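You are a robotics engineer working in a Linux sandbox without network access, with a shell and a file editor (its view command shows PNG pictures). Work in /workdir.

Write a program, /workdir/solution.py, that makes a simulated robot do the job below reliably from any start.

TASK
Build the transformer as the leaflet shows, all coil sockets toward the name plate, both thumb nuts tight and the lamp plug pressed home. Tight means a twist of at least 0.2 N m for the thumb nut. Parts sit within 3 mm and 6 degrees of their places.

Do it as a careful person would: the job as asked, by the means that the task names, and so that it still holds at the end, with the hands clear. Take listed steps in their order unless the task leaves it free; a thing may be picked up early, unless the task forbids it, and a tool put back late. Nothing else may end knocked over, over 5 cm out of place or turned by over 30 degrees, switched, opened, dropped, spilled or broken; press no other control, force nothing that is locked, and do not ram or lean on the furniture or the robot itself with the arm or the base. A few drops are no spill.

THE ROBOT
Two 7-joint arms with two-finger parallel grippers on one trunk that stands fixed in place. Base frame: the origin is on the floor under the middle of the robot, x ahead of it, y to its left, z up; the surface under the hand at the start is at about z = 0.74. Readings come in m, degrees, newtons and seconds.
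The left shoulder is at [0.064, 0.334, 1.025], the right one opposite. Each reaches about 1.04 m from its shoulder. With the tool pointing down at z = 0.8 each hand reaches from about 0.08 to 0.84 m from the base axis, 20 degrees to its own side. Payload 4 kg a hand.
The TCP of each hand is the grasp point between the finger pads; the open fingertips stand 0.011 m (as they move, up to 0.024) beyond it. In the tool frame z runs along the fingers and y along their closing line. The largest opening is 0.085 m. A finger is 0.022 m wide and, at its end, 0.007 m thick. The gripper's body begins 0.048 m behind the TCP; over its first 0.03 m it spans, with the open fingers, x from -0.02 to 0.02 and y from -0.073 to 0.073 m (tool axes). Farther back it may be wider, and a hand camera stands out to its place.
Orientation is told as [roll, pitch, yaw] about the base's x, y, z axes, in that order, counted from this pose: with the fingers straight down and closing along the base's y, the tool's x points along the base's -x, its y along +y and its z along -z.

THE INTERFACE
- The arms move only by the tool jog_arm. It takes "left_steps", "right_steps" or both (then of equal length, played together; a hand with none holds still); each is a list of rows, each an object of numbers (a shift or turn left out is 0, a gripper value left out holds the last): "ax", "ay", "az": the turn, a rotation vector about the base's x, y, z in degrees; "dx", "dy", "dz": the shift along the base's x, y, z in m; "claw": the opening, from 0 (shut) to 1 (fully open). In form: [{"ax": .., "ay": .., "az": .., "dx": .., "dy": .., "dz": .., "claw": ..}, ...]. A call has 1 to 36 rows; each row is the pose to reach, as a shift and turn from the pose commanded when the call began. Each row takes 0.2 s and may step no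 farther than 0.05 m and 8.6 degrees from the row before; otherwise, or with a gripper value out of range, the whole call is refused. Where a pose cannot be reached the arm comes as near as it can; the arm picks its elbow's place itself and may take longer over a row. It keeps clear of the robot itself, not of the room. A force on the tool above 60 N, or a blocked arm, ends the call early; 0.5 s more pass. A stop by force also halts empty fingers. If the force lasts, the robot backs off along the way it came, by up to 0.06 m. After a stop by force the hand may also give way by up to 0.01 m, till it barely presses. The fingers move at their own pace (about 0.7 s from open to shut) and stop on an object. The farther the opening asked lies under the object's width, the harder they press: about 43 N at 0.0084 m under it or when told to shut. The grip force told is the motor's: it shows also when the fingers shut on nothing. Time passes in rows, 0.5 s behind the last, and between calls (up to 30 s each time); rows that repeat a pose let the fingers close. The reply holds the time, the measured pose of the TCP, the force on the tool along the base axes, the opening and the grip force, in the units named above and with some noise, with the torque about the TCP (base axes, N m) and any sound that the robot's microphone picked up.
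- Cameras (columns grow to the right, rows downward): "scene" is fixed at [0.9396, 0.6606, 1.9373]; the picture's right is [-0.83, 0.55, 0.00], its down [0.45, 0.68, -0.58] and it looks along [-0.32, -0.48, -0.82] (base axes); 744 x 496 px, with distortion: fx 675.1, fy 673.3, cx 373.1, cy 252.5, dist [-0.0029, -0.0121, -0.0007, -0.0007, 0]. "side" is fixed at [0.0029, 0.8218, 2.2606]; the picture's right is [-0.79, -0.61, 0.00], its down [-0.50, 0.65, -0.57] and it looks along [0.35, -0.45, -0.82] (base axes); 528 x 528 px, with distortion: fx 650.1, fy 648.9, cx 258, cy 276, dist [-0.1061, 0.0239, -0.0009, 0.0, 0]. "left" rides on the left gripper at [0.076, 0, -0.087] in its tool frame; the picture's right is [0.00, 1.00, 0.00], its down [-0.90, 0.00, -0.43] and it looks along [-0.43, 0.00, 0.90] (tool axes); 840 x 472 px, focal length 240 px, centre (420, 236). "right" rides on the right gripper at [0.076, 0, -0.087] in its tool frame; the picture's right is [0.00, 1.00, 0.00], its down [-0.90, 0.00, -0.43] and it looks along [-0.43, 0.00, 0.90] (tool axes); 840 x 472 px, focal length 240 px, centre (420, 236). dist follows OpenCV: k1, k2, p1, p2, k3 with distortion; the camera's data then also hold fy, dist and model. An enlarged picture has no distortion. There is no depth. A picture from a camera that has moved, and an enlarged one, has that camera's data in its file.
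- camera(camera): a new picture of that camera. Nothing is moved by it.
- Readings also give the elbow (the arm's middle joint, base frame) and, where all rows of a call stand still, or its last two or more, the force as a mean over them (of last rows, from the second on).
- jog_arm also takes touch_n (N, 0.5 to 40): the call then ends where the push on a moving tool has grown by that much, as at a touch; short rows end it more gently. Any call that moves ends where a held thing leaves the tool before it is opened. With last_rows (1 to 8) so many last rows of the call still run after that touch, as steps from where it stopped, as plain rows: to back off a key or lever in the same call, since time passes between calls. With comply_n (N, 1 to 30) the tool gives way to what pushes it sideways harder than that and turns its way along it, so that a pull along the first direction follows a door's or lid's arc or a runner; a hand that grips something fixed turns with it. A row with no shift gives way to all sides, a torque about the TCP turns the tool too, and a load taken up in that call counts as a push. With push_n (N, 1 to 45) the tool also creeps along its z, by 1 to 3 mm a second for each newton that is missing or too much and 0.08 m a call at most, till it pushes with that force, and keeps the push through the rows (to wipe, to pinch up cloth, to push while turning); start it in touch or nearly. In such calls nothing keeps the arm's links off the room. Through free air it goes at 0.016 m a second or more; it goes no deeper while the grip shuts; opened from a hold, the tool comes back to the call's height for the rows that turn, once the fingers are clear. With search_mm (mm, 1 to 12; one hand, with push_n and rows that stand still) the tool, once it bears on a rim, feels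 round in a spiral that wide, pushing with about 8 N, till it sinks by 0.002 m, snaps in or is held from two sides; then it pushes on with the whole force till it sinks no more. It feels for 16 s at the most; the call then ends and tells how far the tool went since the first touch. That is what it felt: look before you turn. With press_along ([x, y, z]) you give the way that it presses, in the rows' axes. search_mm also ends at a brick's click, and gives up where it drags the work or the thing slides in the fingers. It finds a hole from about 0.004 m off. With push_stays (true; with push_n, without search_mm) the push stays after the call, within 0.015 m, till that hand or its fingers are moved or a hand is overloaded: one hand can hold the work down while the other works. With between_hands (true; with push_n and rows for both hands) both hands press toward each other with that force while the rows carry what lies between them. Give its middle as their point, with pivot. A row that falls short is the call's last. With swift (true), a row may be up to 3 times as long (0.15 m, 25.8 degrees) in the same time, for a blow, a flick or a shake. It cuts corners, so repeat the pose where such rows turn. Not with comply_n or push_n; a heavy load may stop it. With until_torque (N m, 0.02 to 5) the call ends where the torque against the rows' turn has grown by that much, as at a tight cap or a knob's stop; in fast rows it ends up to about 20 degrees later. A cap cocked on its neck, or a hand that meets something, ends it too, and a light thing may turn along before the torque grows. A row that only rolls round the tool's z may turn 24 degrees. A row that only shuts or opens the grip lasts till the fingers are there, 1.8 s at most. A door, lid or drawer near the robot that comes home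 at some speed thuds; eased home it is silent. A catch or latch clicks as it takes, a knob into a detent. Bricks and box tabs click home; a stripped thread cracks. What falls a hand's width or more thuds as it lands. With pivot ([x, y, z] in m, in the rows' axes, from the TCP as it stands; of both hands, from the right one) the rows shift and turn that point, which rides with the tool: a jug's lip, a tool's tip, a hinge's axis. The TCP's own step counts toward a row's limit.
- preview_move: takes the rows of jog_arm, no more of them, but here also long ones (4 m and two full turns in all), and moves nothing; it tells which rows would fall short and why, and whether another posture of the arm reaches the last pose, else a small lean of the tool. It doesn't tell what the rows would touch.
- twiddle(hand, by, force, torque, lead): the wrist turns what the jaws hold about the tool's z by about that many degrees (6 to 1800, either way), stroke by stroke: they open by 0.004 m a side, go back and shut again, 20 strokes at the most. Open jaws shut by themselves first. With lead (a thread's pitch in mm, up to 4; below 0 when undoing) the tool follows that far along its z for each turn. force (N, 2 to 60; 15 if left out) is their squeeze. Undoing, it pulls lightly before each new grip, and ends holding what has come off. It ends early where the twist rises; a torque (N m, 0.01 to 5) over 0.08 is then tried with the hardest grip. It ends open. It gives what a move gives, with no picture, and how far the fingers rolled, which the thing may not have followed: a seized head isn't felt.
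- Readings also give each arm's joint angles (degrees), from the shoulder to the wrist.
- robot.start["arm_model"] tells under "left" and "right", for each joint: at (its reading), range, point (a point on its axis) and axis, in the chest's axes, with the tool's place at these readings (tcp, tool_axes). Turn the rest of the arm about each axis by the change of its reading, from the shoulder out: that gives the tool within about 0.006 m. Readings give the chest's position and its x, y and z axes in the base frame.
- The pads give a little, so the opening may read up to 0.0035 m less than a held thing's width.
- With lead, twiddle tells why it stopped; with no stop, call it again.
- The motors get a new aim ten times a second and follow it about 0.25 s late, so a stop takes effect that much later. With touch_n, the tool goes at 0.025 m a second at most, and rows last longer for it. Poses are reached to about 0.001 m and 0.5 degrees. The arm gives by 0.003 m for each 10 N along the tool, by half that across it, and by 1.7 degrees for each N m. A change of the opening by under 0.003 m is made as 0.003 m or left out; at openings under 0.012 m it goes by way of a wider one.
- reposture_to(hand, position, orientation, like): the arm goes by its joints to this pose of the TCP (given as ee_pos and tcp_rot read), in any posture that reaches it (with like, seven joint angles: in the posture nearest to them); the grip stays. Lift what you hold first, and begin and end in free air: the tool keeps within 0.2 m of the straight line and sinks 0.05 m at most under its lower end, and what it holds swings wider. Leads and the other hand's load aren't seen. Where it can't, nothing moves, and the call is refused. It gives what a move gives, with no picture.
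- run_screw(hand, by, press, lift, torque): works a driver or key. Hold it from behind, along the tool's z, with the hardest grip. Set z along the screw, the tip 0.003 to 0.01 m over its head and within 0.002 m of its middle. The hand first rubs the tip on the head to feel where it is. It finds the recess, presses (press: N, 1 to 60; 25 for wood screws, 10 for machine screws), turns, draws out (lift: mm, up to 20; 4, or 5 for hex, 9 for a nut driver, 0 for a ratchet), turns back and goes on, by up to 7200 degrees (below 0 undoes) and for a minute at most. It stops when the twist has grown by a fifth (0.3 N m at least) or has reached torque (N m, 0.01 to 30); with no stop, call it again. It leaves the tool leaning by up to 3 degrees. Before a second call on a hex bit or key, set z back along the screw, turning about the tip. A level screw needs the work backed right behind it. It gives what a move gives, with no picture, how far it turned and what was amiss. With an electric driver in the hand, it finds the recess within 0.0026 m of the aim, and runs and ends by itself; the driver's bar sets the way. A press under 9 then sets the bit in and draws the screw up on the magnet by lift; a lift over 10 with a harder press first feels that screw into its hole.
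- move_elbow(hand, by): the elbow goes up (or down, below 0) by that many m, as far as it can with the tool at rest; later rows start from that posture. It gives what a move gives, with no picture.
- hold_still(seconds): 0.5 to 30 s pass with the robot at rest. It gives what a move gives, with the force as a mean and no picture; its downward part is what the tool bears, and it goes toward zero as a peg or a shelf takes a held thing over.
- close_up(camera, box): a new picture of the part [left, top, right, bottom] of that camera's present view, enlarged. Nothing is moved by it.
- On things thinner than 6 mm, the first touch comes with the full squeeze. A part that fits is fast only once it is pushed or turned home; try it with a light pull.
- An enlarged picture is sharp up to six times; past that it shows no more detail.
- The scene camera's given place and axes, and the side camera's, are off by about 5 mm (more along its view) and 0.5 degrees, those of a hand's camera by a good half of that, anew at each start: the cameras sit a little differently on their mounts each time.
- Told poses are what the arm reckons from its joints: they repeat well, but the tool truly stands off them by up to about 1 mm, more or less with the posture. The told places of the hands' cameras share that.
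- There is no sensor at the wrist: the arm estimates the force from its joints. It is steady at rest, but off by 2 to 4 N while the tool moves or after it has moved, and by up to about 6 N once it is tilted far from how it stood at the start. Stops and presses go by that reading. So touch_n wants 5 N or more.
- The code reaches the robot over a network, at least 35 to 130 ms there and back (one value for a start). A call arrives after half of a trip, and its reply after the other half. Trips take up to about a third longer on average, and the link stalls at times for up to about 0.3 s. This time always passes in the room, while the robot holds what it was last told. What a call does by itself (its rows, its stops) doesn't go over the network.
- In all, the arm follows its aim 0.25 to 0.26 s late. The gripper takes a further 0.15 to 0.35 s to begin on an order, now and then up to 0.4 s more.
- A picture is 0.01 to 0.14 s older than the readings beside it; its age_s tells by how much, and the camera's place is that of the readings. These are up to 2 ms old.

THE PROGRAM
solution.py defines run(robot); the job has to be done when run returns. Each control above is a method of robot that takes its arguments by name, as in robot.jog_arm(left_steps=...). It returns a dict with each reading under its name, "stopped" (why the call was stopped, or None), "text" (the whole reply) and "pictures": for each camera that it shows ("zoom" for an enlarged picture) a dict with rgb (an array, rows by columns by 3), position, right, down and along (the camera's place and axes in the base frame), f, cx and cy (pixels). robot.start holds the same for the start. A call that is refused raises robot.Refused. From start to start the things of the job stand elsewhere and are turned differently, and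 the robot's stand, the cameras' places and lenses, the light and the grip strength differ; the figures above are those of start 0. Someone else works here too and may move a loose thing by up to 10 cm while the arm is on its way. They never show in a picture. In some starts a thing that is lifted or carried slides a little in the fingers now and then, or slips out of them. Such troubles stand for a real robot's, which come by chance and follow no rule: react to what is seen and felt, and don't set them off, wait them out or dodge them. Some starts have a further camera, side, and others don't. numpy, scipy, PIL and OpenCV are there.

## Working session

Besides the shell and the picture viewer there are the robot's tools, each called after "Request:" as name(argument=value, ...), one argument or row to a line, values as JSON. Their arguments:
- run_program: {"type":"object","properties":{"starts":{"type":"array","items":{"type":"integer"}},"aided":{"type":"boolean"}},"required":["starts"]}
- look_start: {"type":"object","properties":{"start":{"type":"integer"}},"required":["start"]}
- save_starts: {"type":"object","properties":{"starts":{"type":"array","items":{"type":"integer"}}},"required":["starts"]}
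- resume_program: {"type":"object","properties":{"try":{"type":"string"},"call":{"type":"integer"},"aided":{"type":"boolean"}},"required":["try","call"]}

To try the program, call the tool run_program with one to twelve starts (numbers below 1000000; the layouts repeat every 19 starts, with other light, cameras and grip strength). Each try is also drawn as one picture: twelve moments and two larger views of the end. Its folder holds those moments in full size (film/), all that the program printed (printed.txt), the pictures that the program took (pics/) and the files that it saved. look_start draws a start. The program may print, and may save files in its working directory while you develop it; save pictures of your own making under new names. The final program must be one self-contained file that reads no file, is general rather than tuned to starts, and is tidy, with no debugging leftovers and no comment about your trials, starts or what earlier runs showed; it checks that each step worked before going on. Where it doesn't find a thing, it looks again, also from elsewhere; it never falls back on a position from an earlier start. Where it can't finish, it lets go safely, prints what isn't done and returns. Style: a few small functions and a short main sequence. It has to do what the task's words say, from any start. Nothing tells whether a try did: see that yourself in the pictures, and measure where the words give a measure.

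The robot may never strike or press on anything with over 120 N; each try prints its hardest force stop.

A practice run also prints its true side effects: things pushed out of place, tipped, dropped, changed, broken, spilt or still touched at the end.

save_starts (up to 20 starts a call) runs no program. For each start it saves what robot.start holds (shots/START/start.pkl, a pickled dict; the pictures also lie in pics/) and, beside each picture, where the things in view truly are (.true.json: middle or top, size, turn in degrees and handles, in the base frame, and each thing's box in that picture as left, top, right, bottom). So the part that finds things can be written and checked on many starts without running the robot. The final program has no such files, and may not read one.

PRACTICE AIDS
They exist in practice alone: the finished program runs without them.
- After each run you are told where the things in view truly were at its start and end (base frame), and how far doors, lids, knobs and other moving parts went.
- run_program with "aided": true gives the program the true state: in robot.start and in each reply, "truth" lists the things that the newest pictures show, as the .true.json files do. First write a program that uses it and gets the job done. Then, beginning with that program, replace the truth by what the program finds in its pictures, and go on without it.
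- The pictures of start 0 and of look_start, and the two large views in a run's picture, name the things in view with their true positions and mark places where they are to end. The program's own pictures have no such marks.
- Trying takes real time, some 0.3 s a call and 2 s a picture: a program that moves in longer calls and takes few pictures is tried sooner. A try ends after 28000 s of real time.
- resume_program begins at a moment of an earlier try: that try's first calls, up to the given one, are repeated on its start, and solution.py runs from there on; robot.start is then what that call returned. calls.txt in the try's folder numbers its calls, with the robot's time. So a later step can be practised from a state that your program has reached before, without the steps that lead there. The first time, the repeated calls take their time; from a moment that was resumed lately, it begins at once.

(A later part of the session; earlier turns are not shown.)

View /tmp/m0.png

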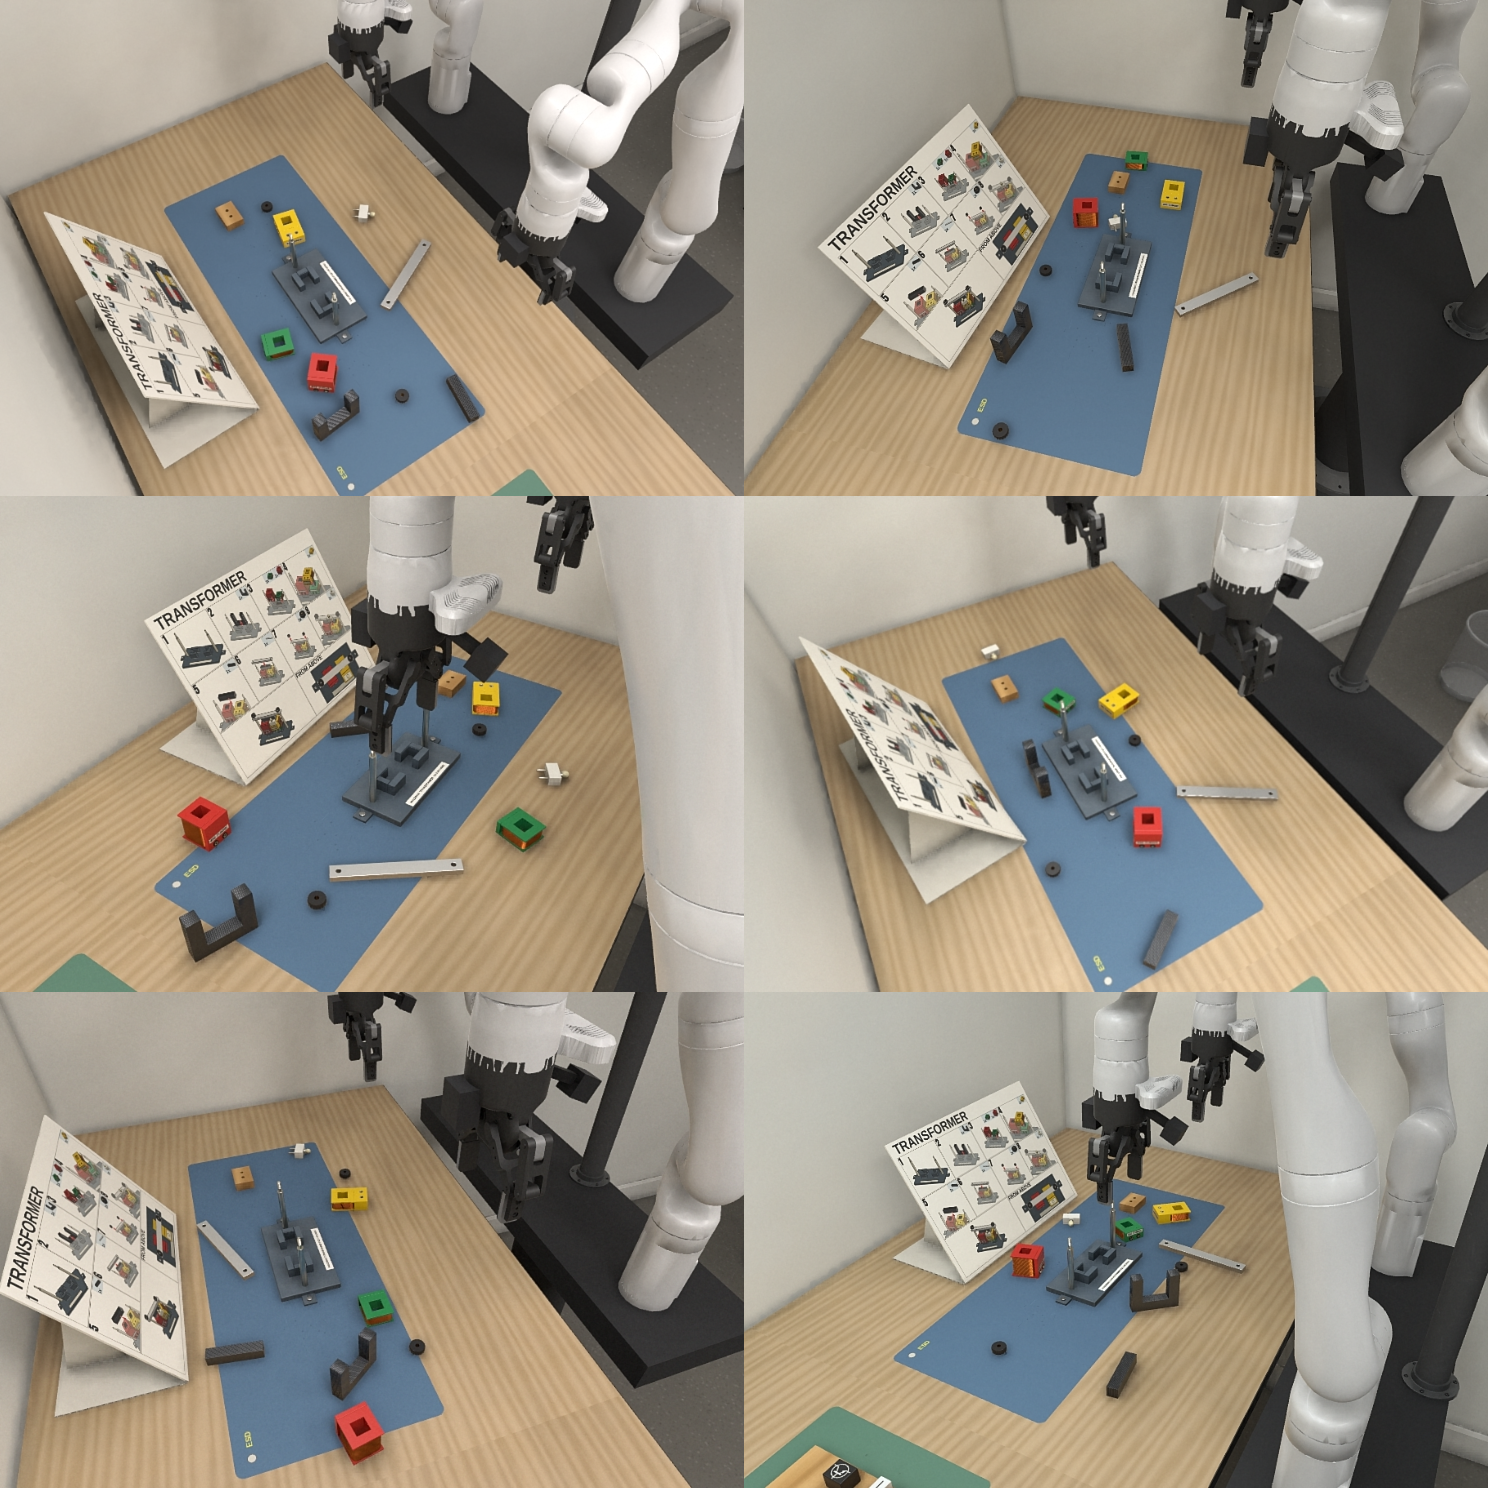

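View /tmp/m6.png

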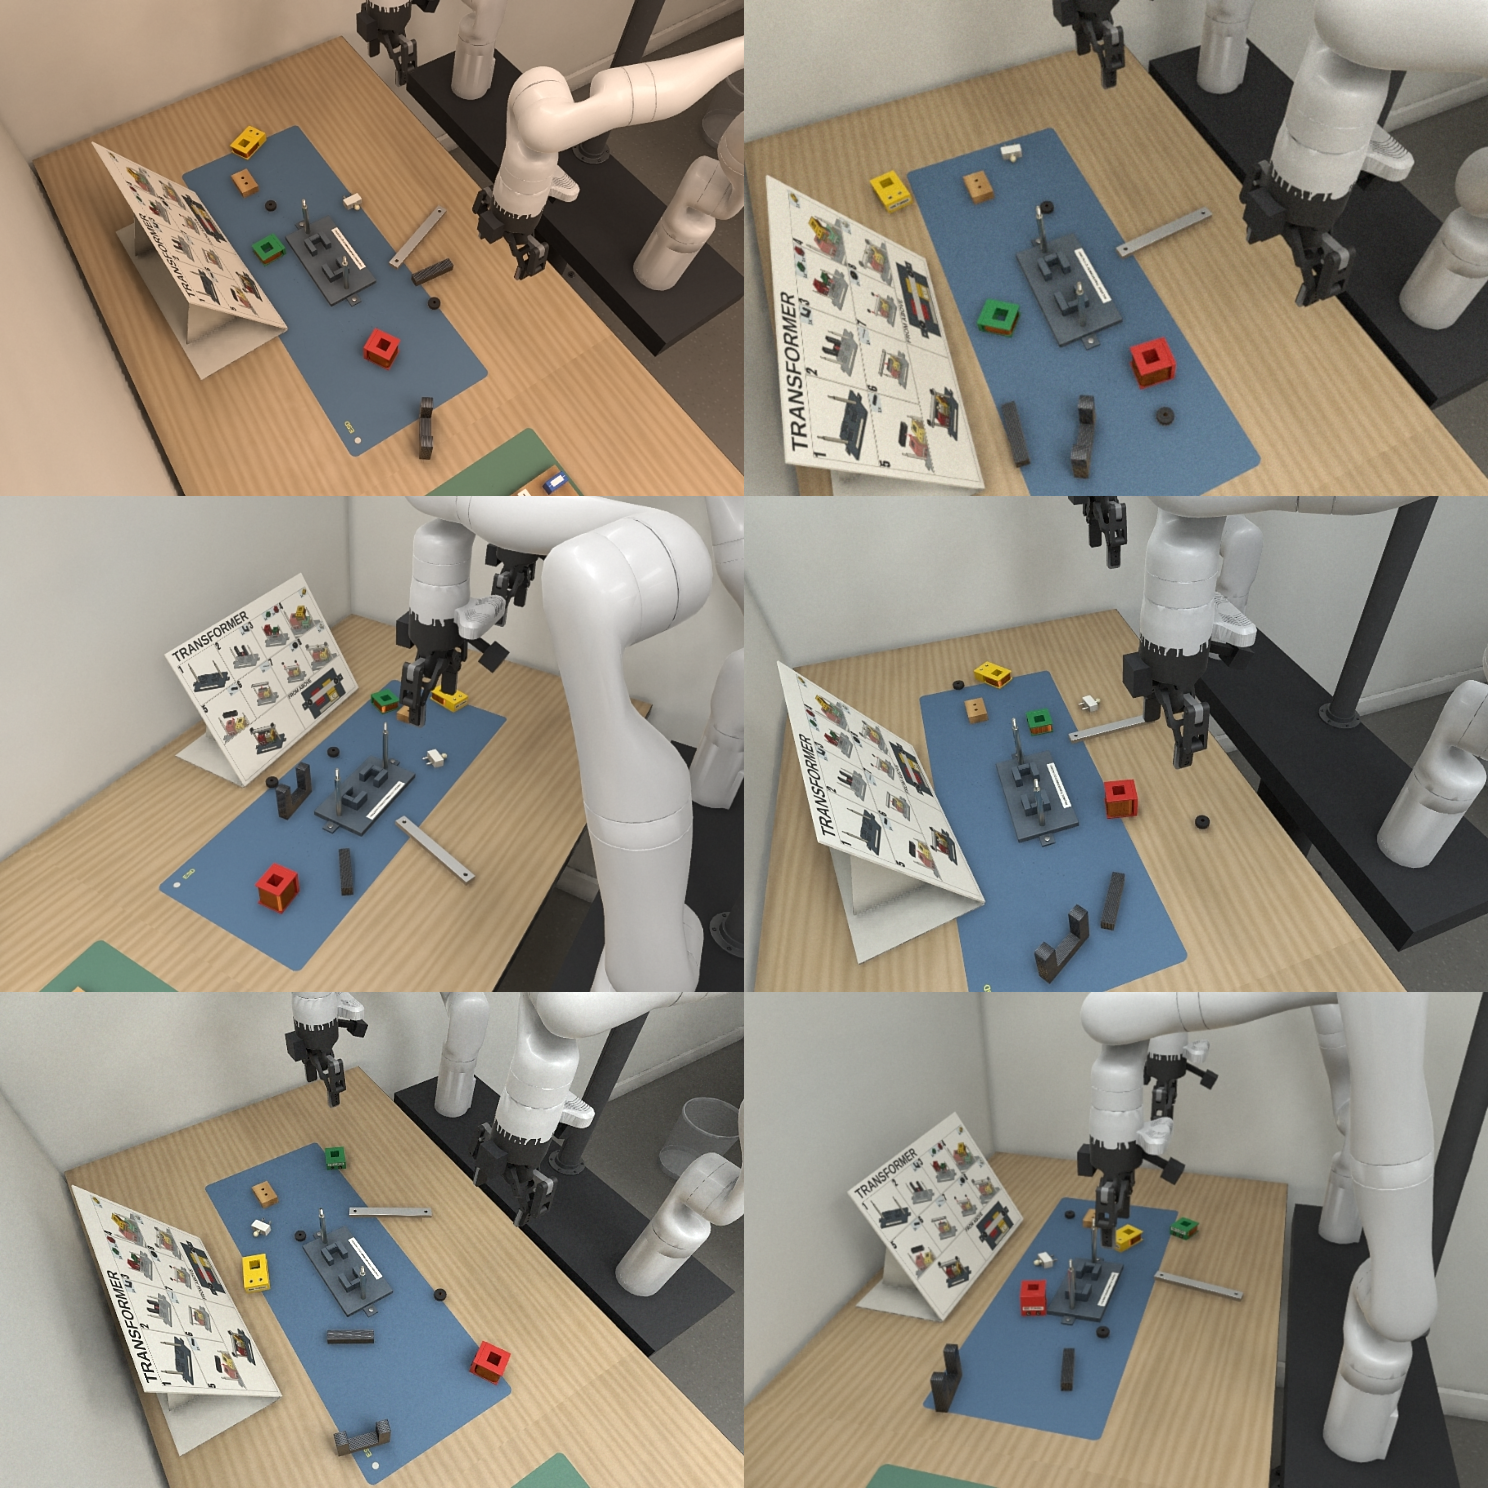

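View /tmp/m12.png

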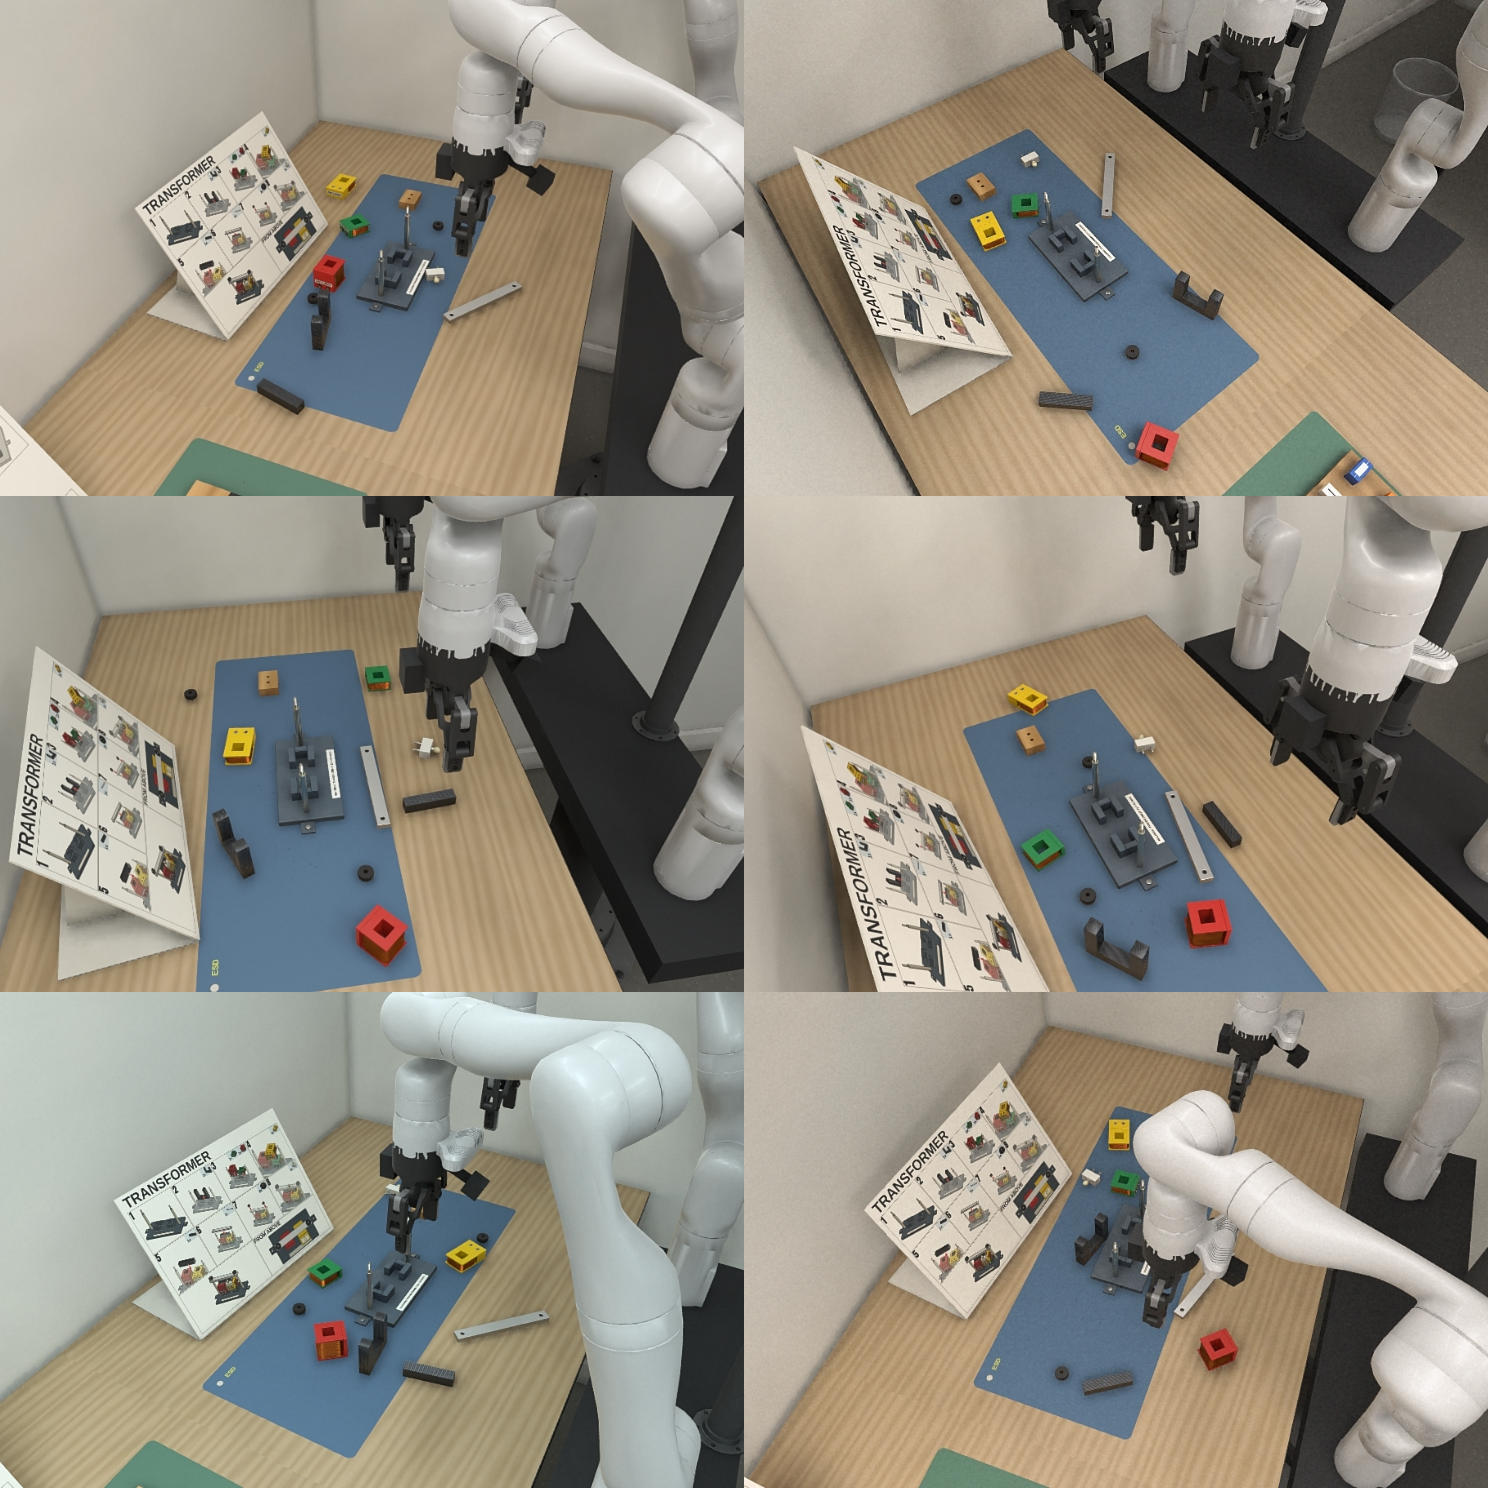

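```bash
cd /workdir; cat > /tmp/lay.py <<'E'
import json,pickle,glob
for i in range(19):
    th={}
    for f in glob.glob(f'shots/{i}/pics/*.true.json'):
        for t in json.load(open(f))['things']:
            th[(t['name'],tuple(t['centre']))]=t
    s=pickle.load(open(f'shots/{i}/start.pkl','rb'))
    print(i,s['left_ee_pos'],s['right_ee_pos'],s['chest position'],s['pictures']['scene']['position'],s['pictures']['scene']['f'],s['pictures']['left']['f'])
    print('   ','; '.join(f"{k[0].replace('horseshoe ','').replace(' coil','').replace('thumb ','').replace('iron ','').replace('clamp ','').replace('lamp ','')} {t['centre'][0]:.2f},{t['centre'][1]:.2f},{t['centre'][2]:.3f} y{t['yaw']:.0f}"+(f" t{t['tilt']}" if t['tilt'] else '') for k,t in sorted(th.items()) if abs(t['centre'][1])<0.5))
E
python3 /tmp/lay.py
```

```text
0 [0.4395, 0.3189, 1.0787] [0.4417, -0.1285, 1.1214] [0.0001, 0.0, 1.0247] [0.9396 0.6606 1.9373] 675.1 240.4
    bar 0.45,0.05,0.745 y-152; green 0.76,0.05,0.752 y74; core 0.74,0.24,0.776 y-174; yoke 0.52,0.33,0.750 y81; plug 0.44,-0.13,0.749 y-129 t90; red 0.71,0.15,0.764 y140; nut 0.61,-0.27,0.747 y101; nut 0.61,0.27,0.747 y-151; yellow 0.60,-0.19,0.752 y168
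1 [0.3866, 0.2487, 1.1426] [0.4391, -0.1375, 1.1304] [0.0001, -0.0001, 1.0249] [0.4644 0.6997 1.551 ] 508.9 240.4
    bar 0.42,0.05,0.745 y41; green 0.67,-0.33,0.752 y-83; core 0.77,0.25,0.776 y-102; yoke 0.57,0.21,0.750 y-70; plug 0.66,-0.10,0.749 y27 t90; red 0.73,-0.10,0.764 y105; nut 0.73,0.41,0.747 y-146; nut 0.77,0.07,0.747 y-164; yellow 0.56,-0.22,0.752 y-178
2 [0.4392, 0.1346, 1.0691] [0.4096, -0.208, 1.1101] [0.0, -0.0001, 1.0249] [0.1601 0.6239 1.4867] 675.1 240.4
    bar 0.48,0.07,0.745 y37; green 0.36,-0.10,0.752 y73; core 0.61,0.29,0.776 y-110; yoke 0.72,-0.17,0.750 y-136; plug 0.37,-0.24,0.749 y-58 t90; red 0.76,0.16,0.764 y-90; nut 0.53,-0.29,0.747 y155; nut 0.54,0.17,0.747 y176; yellow 0.56,-0.38,0.752 y26
3 [0.4453, 0.1144, 1.1012] [0.4561, -0.296, 1.0573] [-0.0, 0.0001, 1.0249] [0.8285 0.4997 1.586 ] 527.7 240.4
    bar 0.37,0.12,0.745 y-31; green 0.55,-0.24,0.752 y-156; core 0.67,-0.09,0.776 y-94; yoke 0.63,0.29,0.750 y34; holder 0.64,-0.34,0.750 y-90; plug 0.62,-0.47,0.749 y-176 t90; red 0.55,0.12,0.764 y151; nut 0.46,-0.08,0.747 y-100; nut 0.73,0.10,0.747 y115; yellow 0.44,-0.19,0.752 y104
4 [0.4721, 0.3914, 1.1261] [0.4471, -0.1084, 1.0384] [0.0, -0.0, 1.0247] [0.7261 0.7699 1.456 ] 531.2 240.4
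    bar 0.76,-0.03,0.745 y111; green 0.53,0.21,0.752 y-1; core 0.61,0.33,0.776 y36; yoke 0.78,0.23,0.750 y-9; holder 0.69,-0.24,0.750 y-90; plug 0.54,-0.31,0.749 y-110 t90; red 0.63,0.43,0.764 y10; nut 0.47,-0.18,0.747 y-11; nut 0.50,0.31,0.747 y50; yellow 0.49,-0.09,0.752 y-106
5 [0.423, 0.18, 1.0655] [0.4278, -0.1691, 1.0664] [0.0002, -0.0002, 1.0248] [0.0171 0.9519 1.5168] 675.1 240.4
    bar 0.41,-0.16,0.745 y-3; green 0.59,-0.17,0.752 y-119; core 0.43,0.03,0.776 y42; yoke 0.39,0.23,0.750 y98; holder 0.64,-0.29,0.750 y-90; plug 0.73,-0.16,0.749 y-152 t90; red 0.70,0.05,0.764 y-72; nut 0.43,-0.10,0.747 y30; nut 0.60,0.28,0.747 y-105; yellow 0.54,-0.29,0.752 y132
6 [0.4773, 0.2598, 1.0621] [0.4375, -0.142, 1.1264] [0.0001, -0.0001, 1.0248] [0.9613 0.6521 1.9586] 675.1 240.4
    bar 0.43,-0.01,0.745 y21; green 0.73,-0.15,0.752 y-86; core 0.67,0.36,0.776 y-125; yoke 0.46,0.09,0.750 y-5; plug 0.51,-0.17,0.749 y-180 t90; red 0.65,0.18,0.764 y30; nut 0.50,0.15,0.747 y154; nut 0.67,-0.25,0.747 y106; yellow 0.63,-0.45,0.752 y-63
7 [0.4312, 0.3314, 1.0736] [0.4461, -0.1105, 1.0467] [0.0001, -0.0001, 1.0249] [0.7616 0.6176 1.6018] 627.5 240.4
    bar 0.38,0.01,0.745 y-175; green 0.70,0.05,0.752 y51; core 0.66,0.30,0.776 y-121; yoke 0.74,0.24,0.750 y83; holder 0.64,-0.24,0.750 y-90; plug 0.55,-0.30,0.749 y170 t90; red 0.52,0.24,0.764 y-96; nut 0.54,0.31,0.747 y117; nut 0.54,-0.14,0.747 y-29; yellow 0.79,-0.30,0.752 y-170
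8 [0.4307, 0.1618, 1.1124] [0.4869, -0.2418, 1.0625] [0.0001, 0.0001, 1.0249] [0.0694 0.8559 1.6557] 675.1 240.4
    bar 0.45,0.10,0.745 y-19; green 0.76,-0.24,0.752 y61; core 0.73,0.14,0.776 y96; yoke 0.55,0.23,0.750 y-52; holder 0.69,-0.24,0.750 y-90; plug 0.56,-0.12,0.749 y-35 t90; red 0.61,0.33,0.764 y4; nut 0.76,-0.03,0.747 y165; nut 0.81,0.12,0.747 y-115; yellow 0.64,-0.34,0.752 y-105
9 [0.4906, 0.2346, 1.0525] [0.4325, -0.1571, 1.1246] [0.0001, 0.0001, 1.0248] [0.7215 0.6689 1.4859] 530.2 240.4
    bar 0.43,-0.14,0.745 y-179; green 0.57,-0.20,0.752 y-4; core 0.67,0.31,0.776 y-147; yoke 0.57,0.26,0.750 y-122; plug 0.45,-0.23,0.749 y-81 t90; red 0.49,0.07,0.764 y-103; nut 0.37,0.17,0.747 y-87; nut 0.71,-0.40,0.747 y40; yellow 0.63,-0.41,0.752 y38
10 [0.4174, 0.1949, 1.078] [0.4955, -0.2239, 1.0369] [-0.0002, -0.0002, 1.0247] [0.8234 0.496  1.6197] 487.3 240.4
    bar 0.41,-0.09,0.745 y-32; green 0.44,-0.31,0.752 y156; core 0.73,0.31,0.776 y-16; yoke 0.65,0.13,0.750 y149; holder 0.64,-0.29,0.750 y-90; plug 0.69,-0.20,0.749 y122 t90; red 0.46,0.32,0.764 y30; nut 0.45,0.15,0.747 y-23; nut 0.62,-0.14,0.747 y129; yellow 0.75,-0.10,0.752 y161
11 [0.456, 0.2953, 1.0557] [0.4528, -0.0794, 1.0705] [0.0, 0.0001, 1.0247] [0.2515 1.1438 1.5592] 675.1 240.4
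    bar 0.35,-0.03,0.745 y169; green 0.42,-0.24,0.752 y156; core 0.72,0.39,0.776 y-81; yoke 0.54,0.29,0.750 y-76; holder 0.64,-0.24,0.750 y-90; plug 0.69,-0.03,0.749 y132 t90; red 0.66,0.12,0.764 y-164; nut 0.51,0.18,0.747 y-35; nut 0.70,-0.25,0.747 y-162; yellow 0.55,-0.17,0.752 y151
12 [0.4248, 0.3394, 1.1109] [0.4415, -0.1284, 1.0801] [-0.0, -0.0001, 1.0247] [0.2771 1.1019 1.6566] 675.1 240.4
    bar 0.44,0.06,0.745 y-127; green 0.78,-0.09,0.752 y141; core 0.71,0.26,0.776 y-76; yoke 0.71,0.43,0.750 y167; holder 0.69,-0.24,0.750 y-90; plug 0.55,0.02,0.749 y-154 t90; red 0.75,0.11,0.764 y175; nut 0.59,-0.16,0.747 y-96; nut 0.76,0.18,0.747 y10; yellow 0.87,-0.24,0.752 y175
13 [0.4224, 0.1819, 1.1405] [0.4303, -0.1624, 1.0643] [0.0, -0.0001, 1.0248] [0.8929 0.5191 1.6176] 521.5 240.4
    bar 0.41,-0.12,0.745 y50; green 0.59,-0.18,0.752 y59; core 0.47,0.23,0.776 y-73; yoke 0.77,0.23,0.750 y-43; holder 0.64,-0.29,0.750 y-90; plug 0.51,-0.30,0.749 y178 t90; red 0.70,0.39,0.764 y29; nut 0.63,0.23,0.747 y-105; nut 0.70,-0.29,0.747 y-9; yellow 0.69,-0.17,0.752 y-10
14 [0.4611, 0.2878, 1.0573] [0.449, -0.1002, 1.063] [-0.0001, 0.0001, 1.0248] [0.6183 0.8033 1.5572] 611.4 240.4
    bar 0.51,0.07,0.745 y-89; green 0.46,-0.22,0.752 y-1; core 0.75,0.19,0.776 y116; yoke 0.42,0.13,0.750 y-175; holder 0.69,-0.24,0.750 y-90; plug 0.40,0.00,0.749 y-113 t90; red 0.55,0.37,0.764 y42; nut 0.55,0.26,0.747 y62; nut 0.85,-0.23,0.747 y-74; yellow 0.75,-0.05,0.752 y-7
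15 [0.4858, 0.2433, 1.0727] [0.4267, -0.1712, 1.1421] [-0.0, -0.0, 1.0247] [0.8308 0.487  1.4904] 523.3 240.4
    bar 0.48,0.05,0.745 y77; green 0.71,-0.03,0.752 y-77; core 0.69,0.19,0.776 y-55; yoke 0.42,0.06,0.750 y89; plug 0.44,-0.17,0.749 y-11 t90; red 0.55,0.21,0.764 y-111; nut 0.56,-0.18,0.747 y15; nut 0.68,0.08,0.747 y173; yellow 0.60,-0.41,0.752 y25
16 [0.4368, 0.1443, 1.0769] [0.4293, -0.1638, 1.1276] [0.0001, -0.0001, 1.0248] [0.1139 0.8667 1.6585] 675.1 240.4
    bar 0.34,-0.06,0.745 y46; green 0.72,-0.03,0.752 y-18; core 0.52,0.12,0.776 y-83; yoke 0.41,0.12,0.750 y-168; plug 0.74,-0.38,0.749 y-4 t90; red 0.60,0.14,0.764 y-51; nut 0.47,-0.30,0.747 y34; nut 0.71,0.09,0.747 y158; yellow 0.48,-0.22,0.752 y-20
17 [0.4317, 0.3302, 1.0996] [0.4368, -0.1429, 1.065] [-0.0, -0.0001, 1.0248] [0.3344 0.8015 1.9023] 675.1 240.4
    bar 0.41,0.07,0.745 y72; green 0.65,-0.11,0.752 y-87; core 0.66,0.07,0.776 y76; yoke 0.52,0.34,0.750 y33; holder 0.64,-0.24,0.750 y-90; plug 0.73,-0.10,0.749 y165 t90; red 0.35,0.22,0.764 y-47; nut 0.43,-0.07,0.747 y-19; nut 0.60,0.35,0.747 y74; yellow 0.71,-0.25,0.752 y19
18 [0.4175, 0.1938, 1.0815] [0.4427, -0.1236, 1.0548] [0.0001, 0.0001, 1.0248] [0.4331 0.7543 1.4318] 597.1 240.4
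    bar 0.75,0.03,0.745 y104; green 0.63,-0.21,0.752 y-125; core 0.67,0.20,0.776 y-129; yoke 0.50,0.12,0.750 y-71; holder 0.69,-0.29,0.750 y-90; plug 0.50,-0.14,0.749 y-131 t90; red 0.63,0.30,0.764 y36; nut 0.43,-0.21,0.747 y-25; nut 0.44,0.28,0.747 y-60; yellow 0.48,-0.01,0.752 y-9
```

```bash
mkdir -p /workdir/dev && cd /workdir && cat > dev/lib0.py <<'E'
import numpy as np, pickle, json, cv2
from scipy.spatial.transform import Rotation as Rot
R0=np.diag([-1.,1,-1])
def rpy(r,p,y): return Rot.from_euler('xyz',[r,p,y],degrees=True).as_matrix()@R0
class Bot:
    def __init__(s,robot):
        s.r=robot; s.last=robot.start; s.n=0
    def pose(s,h): return np.array(s.last[h+'_ee_pos']), rpy(*s.last[h+'_tcp_rot'])
    def call(s,name,**k):
        s.last=getattr(s.r,name)(**k); return s.last
    def go(s,h,p,R=None,claw=None,step=0.04,**k):
        for _ in range(3):
            p0,Rc=s.pose(h)
            R=Rc if R is None else R
            d=np.array(p)-p0; rv=Rot.from_matrix(R@Rc.T).as_rotvec(degrees=True)
            n=int(max(1,np.ceil(np.linalg.norm(d)/step),np.ceil(np.linalg.norm(rv)/8)))
            rows=[]
            for i in range(1,min(n,36)+1):
                f=i/n; row=dict(zip(['dx','dy','dz','ax','ay','az'],map(float,np.r_[d*f,rv*f])))
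                if claw is not None: row['claw']=claw
                rows.append(row)
            r=s.call('jog_arm',**{h+'_steps':rows},**k)
            if r['stopped']: print('stopped',r['stopped'])
            if n<=36: break
        return r
    def pic(s,cam,name,box=None):
        r=s.r.camera(camera=cam) if box is None else s.r.close_up(camera=cam,box=box)
        p=list(r['pictures'].values())[0]
        pickle.dump(dict(pic=p,r={k:v for k,v in r.items() if k!='pictures'}),open(name+'.pkl','wb'))
        cv2.imwrite(name+'.png',p['rgb'][:,:,::-1])
        return p
def proj(c,P):
    d=np.array(P)-c['position']
    z=d@c['along']
    return np.stack([c['cx']+c['f']*(d@c['right'])/z,c['cy']+c['f']*(d@c['down'])/z],-1)
E
cat dev/lib0.py > solution.py; cat >> solution.py <<'E'
def run(robot):
    b=Bot(robot)
    print(json.dumps(robot.start.get('truth')))
    r=b.go('right',[0.62,0.0,1.0],rpy(0,-15,0))
    print(r['text']); print(list(r.keys()), list(r['pictures'].keys()))
    p=b.pic('right','l0')
    r=b.go('right',[0.72,0.0,0.94],rpy(0,-40,0))
    print(r['text'])
    p=b.pic('right','l1')
    b.pic('right','l2',[210,0,630,236])
    for i,box in enumerate([[200,40,420,200],[420,40,640,200],[200,160,420,320],[420,160,640,320]]): b.pic('right',f'l3{i}',box)
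    r=robot.close_up(camera='scene',box=[40,200,270,420]); print(r['text'], {k:v for k,v in r['pictures']['zoom'].items() if k!='rgb'}, r['pictures']['zoom']['rgb'].shape)
    r=b.go('right',[0.55,0.0,0.95],rpy(0,0,0))
    p=b.pic('right','b0')
    p=b.pic('right','b1',[280,100,560,300])
E
```

```text
(no output)
```

Request:
run_program(
  starts=[0],
  aided=true,
)

```text
start 0: the program ran to its end; ended at 6 s after 13 calls; force stops 0; side effects: none; picture: runs/002_start0/film.png
truly, at the start (base frame, m): horseshoe core middle [0.739, 0.243, 0.776], turned -174.0 degrees; red coil middle [0.715, 0.154, 0.764], turned 140.0 degrees; green coil middle [0.755, 0.05, 0.752], turned 74.0 degrees; yellow coil middle [0.597, -0.187, 0.752], turned 168.0 degrees; iron yoke middle [0.522, 0.334, 0.75], turned 81.0 degrees; clamp bar middle [0.448, 0.048, 0.745], turned -152.0 degrees; thumb nut middle [0.613, 0.269, 0.747], turned -151.0 degrees; thumb nut middle [0.608, -0.269, 0.747], turned 101.0 degrees; lamp plug middle [0.437, -0.134, 0.749], turned -129.0 degrees; blue resistor middle [0.537, 0.607, 0.765], turned -90.0 degrees; white link plug middle [0.599, 0.607, 0.765], turned -90.0 degrees
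truly, at the end (base frame, m): horseshoe core middle [0.739, 0.243, 0.776], turned -174.0 degrees; red coil middle [0.715, 0.154, 0.764], turned 140.0 degrees; green coil middle [0.755, 0.05, 0.752], turned 74.0 degrees; yellow coil middle [0.597, -0.187, 0.752], turned 168.0 degrees; iron yoke middle [0.522, 0.334, 0.75], turned 81.0 degrees; clamp bar middle [0.448, 0.048, 0.745], turned -152.0 degrees; thumb nut middle [0.613, 0.269, 0.747], turned -151.0 degrees; thumb nut middle [0.608, -0.269, 0.747], turned 101.0 degrees; lamp plug middle [0.437, -0.134, 0.749], turned -129.0 degrees; lamp holder middle [0.69, -0.29, 0.75], turned -90.0 degrees; transformer leaflet middle [0.948, -0.063, 0.873], turned -88.0 degrees; blue resistor middle [0.537, 0.607, 0.765], turned -90.0 degrees; white link plug middle [0.599, 0.607, 0.765], turned -90.0 degrees
name": "blue resistor", "centre": [0.537, 0.607, 0.765], "size": [0.018, 0.038, 0.041], "yaw": -90.0, "tilt": 0, "foot_top_z": [0.745, 0.786]}, {"name": "white link plug", "centre": [0.599, 0.607, 0.765], "size": [0.038, 0.018, 0.041], "yaw": -90.0, "tilt": 0, "foot_top_z": [0.745, 0.786]}]
t: 2.1
left_ee_pos: [0.4395, 0.3191, 1.0787]
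left_tcp_rot: [0.0, -0.1, -0.1]
left_ft_force: [-1.4, -0.1, -0.2]
left_moment: [0.0, -0.12, 0.03]
left_finger_gap: 0.0852
left_finger_force: 0.1
left_joint angles: [48.7, 13.3, 60.0, 91.4, -11.6, 82.0, -167.6]
left_elbow: [0.134, 0.2591, 1.4329]
right_ee_pos: [0.6196, 0.0003, 0.9996]
right_tcp_rot: [0.0, -15.1, 0.0]
right_ft_force: [0.7, -1.1, -1.7]
right_moment: [0.1, 0.01, 0.09]
right_finger_gap: 0.0852
right_finger_force: 0.0
right_joint angles: [23.1, 42.6, -25.6, 58.0, 28.2, 72.2, 132.7]
right_elbow: [0.322, -0.224, 1.336]
right joints allow a turn about the tool's z of: [340.0, -50.0]
chest position: [0.0001, 0.0, 1.0247]
chest axes: [[1.0, 0.0001, 0.0], [-0.0001, 1.0, 0.0], [0.0, 0.0, 1.0]]
['stopped', 'text', 't', 'left_ee_pos', 'left_tcp_rot', 'left_ft_force', 'left_moment', 'left_finger_gap', 'left_finger_force', 'left_joint angles', 'left_elbow', 'right_ee_pos', 'right_tcp_rot', 'right_ft_force', 'right_moment', 'right_finger_gap', 'right_finger_force', 'right_joint angles', 'right_elbow', "right joints allow a turn about the tool's z of", 'chest position', 'chest axes', 'truth', 'pictures'] []
t: 3.7
left_ee_pos: [0.4395, 0.319, 1.0786]
left_tcp_rot: [0.0, 0.0, -0.1]
left_ft_force: [-0.9, 0.0, -0.2]
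left_moment: [0.0, -0.07, 0.03]
left_finger_gap: 0.0852
left_finger_force: 0.0
left_joint angles: [48.7, 13.3, 60.0, 91.4, -11.6, 82.0, -167.6]
left_elbow: [0.134, 0.2591, 1.4329]
right_ee_pos: [0.7197, -0.0, 0.9406]
right_tcp_rot: [-0.1, -40.0, 0.3]
right_ft_force: [1.5, -0.7, -1.4]
right_moment: [0.03, -0.04, 0.01]
right_finger_gap: 0.0852
right_finger_force: 0.1
right_joint angles: [30.4, 44.3, -9.5, 74.7, 51.0, 37.6, 109.8]
right_elbow: [0.3159, -0.1859, 1.3271]
right joints allow a turn about the tool's z of: [360.0, -70.0]
chest position: [0.0001, 0.0, 1.0247]
chest axes: [[1.0, 0.0, 0.0], [0.0, 1.0, 0.0], [0.0, 0.0, 1.0]]
2.26 times; it has an f, cx and cy of its own {'position': array([0.9396, 0.6606, 1.9373]), 'right': array([-0.8349,  0.5504,  0.    ]), 'down': array([ 0.4497,  0.6821, -0.5766]), 'along': array([-0.3174, -0.4814, -0.817 ]), 'f': 1528.3, 'cx': 860.3, 'cy': 119.0, 'age_s': 0.031} (500, 744, 3)
```

```bash
cd /workdir/runs/002_start0; ls -R . | head -60; cat calls.txt
```

```text
.:
b0.pkl
b0.png
b1.pkl
b1.png
calls.txt
film
film.png
l0.pkl
l0.png
l1.pkl
l1.png
l2.pkl
l2.png
l30.pkl
l30.png
l31.pkl
l31.png
l32.pkl
l32.png
l33.pkl
l33.png
pics
printed.txt
solution.py

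./film:
00_0s.png
01_0s.png
02_0s.png
03_6s.png
04_6s.png
05_6s.png
06_6s.png
07_6s.png
08_6s.png
09_6s.png
10_6s.png
11_6s.png

./pics:
000_left.json
000_left.png
000_right.json
000_right.png
000_scene.json
000_scene.png
000_side.json
000_side.png
002_right.json
002_right.png
004_right.json
004_right.png
005_zoom.json
005_zoom.png
006_zoom.json
006_zoom.png
007_zoom.json
007_zoom.png
008_zoom.json
1 2.1 s jog_arm
2 2.2 s camera
3 3.7 s jog_arm
4 3.8 s camera
5 3.9 s close_up
6 4.0 s close_up
7 4.1 s close_up
8 4.2 s close_up
9 4.2 s close_up
10 4.3 s close_up
11 6.1 s jog_arm
12 6.2 s camera
13 6.2 s close_up
```

View /workdir/runs/002_start0/film.png

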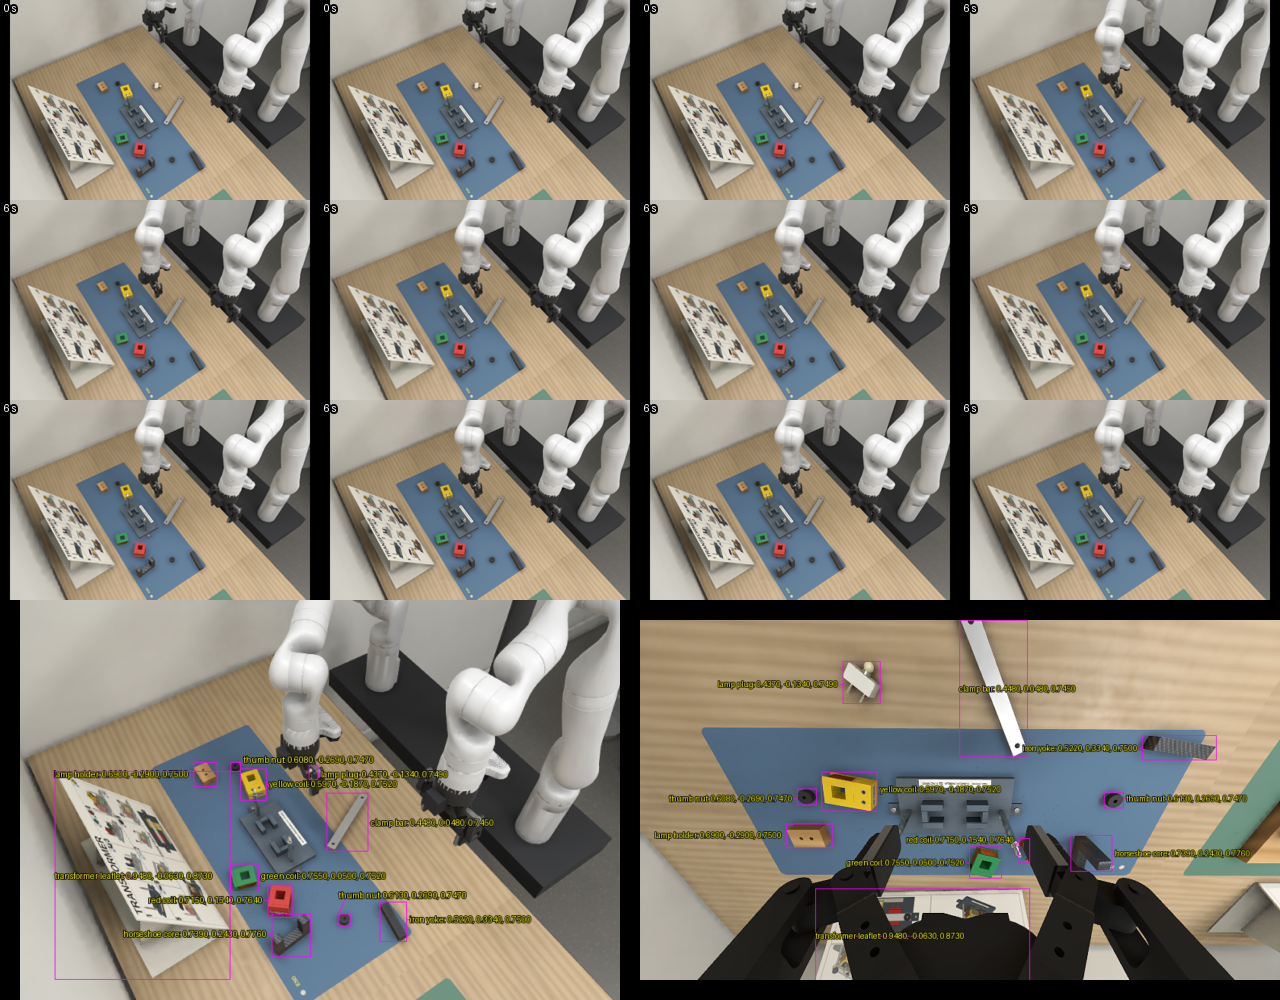

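View /workdir/runs/002_start0/l1.png

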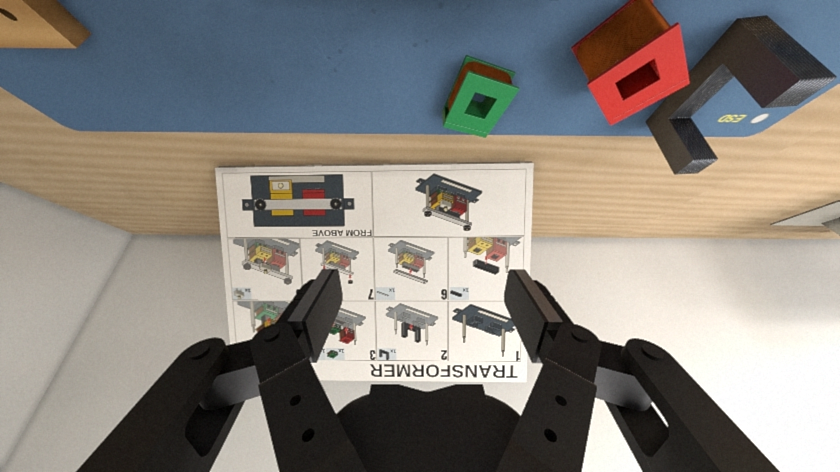

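View /workdir/runs/002_start0/b1.png

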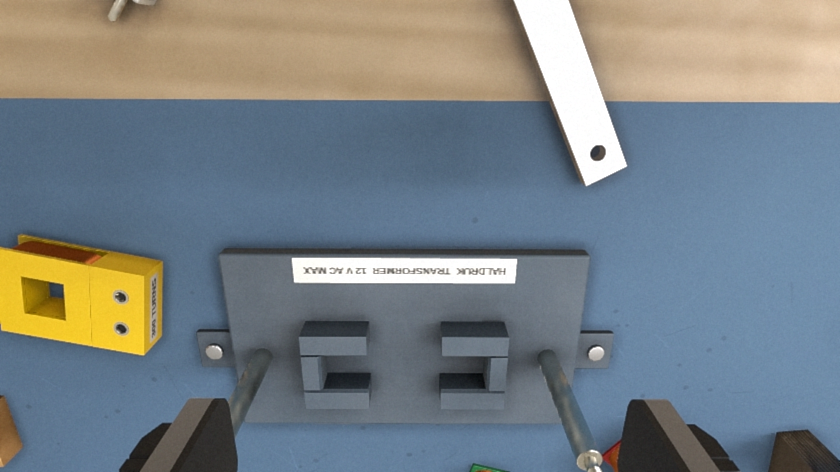

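```bash
cd /workdir; cat dev/lib0.py > solution.py; cat >> solution.py <<'E'
def zoom(b,h,name,P,half):
    p,R=b.pose(h)
    c=dict(position=p+R@[0.076,0,-0.087],right=R@[0,1,0],down=R@[-0.902,0,-0.432],along=R@[-0.432,0,0.902],f=240.4,cx=420,cy=236)
    u=proj(c,P); k=half*240/((np.array(P)-c['position'])@c['along'])
    box=[max(0,u[0]-k*1.78),max(0,u[1]-k),min(840,u[0]+k*1.78),min(472,u[1]+k)]
    return b.pic(h,name,[int(x) for x in box])
def run(robot):
    b=Bot(robot)
    r=b.go('right',[0.74,-0.063,1.04],rpy(0,-60,0))
    p=b.pic('right','l1')
    for i,(y,z) in enumerate([(0.02,0.93),(-0.15,0.93),(0.02,0.86),(-0.15,0.86),(0.02,0.79),(-0.15,0.79)]):
        zoom(b,'right',f'lz{i}',[0.948+(z-0.873)*0.55,y,z],0.05)
    zoom(b,'right',f'lall',[0.948,-0.063,0.873],0.14)
    for nm,P in dict(yellow=[0.597,-0.187,0.752],plug=[0.437,-0.134,0.749],nut=[0.608,-0.269,0.747],holder=[.69,-.29,.75]).items():
        b.go('right',[P[0]+0.05,P[1],0.95],rpy(0,0,0))
        b.go('right',[P[0]+0.05,P[1],0.85],rpy(0,0,0))
        zoom(b,'right',nm+'0',P,0.04)
        b.go('right',[P[0]+0.05,P[1],0.95],rpy(0,0,0))
    b.go('right',[0.45,-0.25,1.0])
    for nm,P in dict(red=[0.715,0.154,0.764],green=[0.755,0.05,0.752],core=[0.739,0.243,0.776],yoke=[.522,.334,.75],bar=[.448,.048,.745]).items():
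        b.go('left',[P[0]-0.02,P[1],0.95],rpy(0,0,0))
        zoom(b,'left',nm+'0',P,0.06)
    b.go('left',[0.5,0.0,0.9],rpy(0,-40,0))
    zoom(b,'left','base0',[0.64,0,0.79],0.08)
    zoom(b,'left','base1',[0.64,0.08,0.84],0.035)
E
```

```text
(no output)
```

Request:
run_program(
  starts=[0],
  aided=true,
)

```text
start 0: the program ran to its end; ended at 39 s after 39 calls; force stops 0; side effects: none; picture: runs/003_start0/film.png
truly, at the start (base frame, m): horseshoe core middle [0.739, 0.243, 0.776], turned -174.0 degrees; red coil middle [0.715, 0.154, 0.764], turned 140.0 degrees; green coil middle [0.755, 0.05, 0.752], turned 74.0 degrees; yellow coil middle [0.597, -0.187, 0.752], turned 168.0 degrees; iron yoke middle [0.522, 0.334, 0.75], turned 81.0 degrees; clamp bar middle [0.448, 0.048, 0.745], turned -152.0 degrees; thumb nut middle [0.613, 0.269, 0.747], turned -151.0 degrees; thumb nut middle [0.608, -0.269, 0.747], turned 101.0 degrees; lamp plug middle [0.437, -0.134, 0.749], turned -129.0 degrees; blue resistor middle [0.537, 0.607, 0.765], turned -90.0 degrees; white link plug middle [0.599, 0.607, 0.765], turned -90.0 degrees
truly, at the end (base frame, m): horseshoe core middle [0.739, 0.243, 0.776], turned -174.0 degrees; red coil middle [0.715, 0.154, 0.764], turned 140.0 degrees; green coil middle [0.755, 0.05, 0.752], turned 74.0 degrees; yellow coil middle [0.597, -0.187, 0.752], turned 168.0 degrees; iron yoke middle [0.522, 0.334, 0.75], turned 81.0 degrees; clamp bar middle [0.448, 0.048, 0.745], turned -152.0 degrees; thumb nut middle [0.613, 0.269, 0.747], turned -151.0 degrees; thumb nut middle [0.608, -0.269, 0.747], turned 101.0 degrees; lamp plug middle [0.437, -0.134, 0.749], turned -129.0 degrees;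 lamp holder middle [0.69, -0.29, 0.75], turned -90.0 degrees
```

```bash
cd /workdir; cat > dev/mont.py <<'E'
import sys
from PIL import Image
# mont.py out cols [r] files...
out=sys.argv[1]; cols=int(sys.argv[2]); fs=sys.argv[3:]; rot=False; sc=1.0
if fs[0]=='r': rot=True; fs=fs[1:]
if fs[0].startswith('s='): sc=float(fs[0][2:]); fs=fs[1:]
ims=[Image.open(f).convert('RGB') for f in fs]
if rot: ims=[i.rotate(180) for i in ims]
if sc!=1: ims=[i.resize((int(i.width*sc),int(i.height*sc)),Image.LANCZOS) for i in ims]
w=max(i.width for i in ims); h=max(i.height for i in ims)
W=Image.new('RGB',(w*cols,h*((len(ims)+cols-1)//cols)))
for j,im in enumerate(ims): W.paste(im,((j%cols)*w,(j//cols)*h))
W.save(out)
E
cd runs/003_start0; python3 ../../dev/mont.py /tmp/a.png 2 r lz[0-5].png; python3 ../../dev/mont.py /tmp/b.png 2 yellow0.png plug0.png nut0.png holder0.png red0.png green0.png;  python3 ../../dev/mont.py /tmp/c.png 2 core0.png yoke0.png bar0.png base0.png base1.png lall.png
```

```text
(no output)
```

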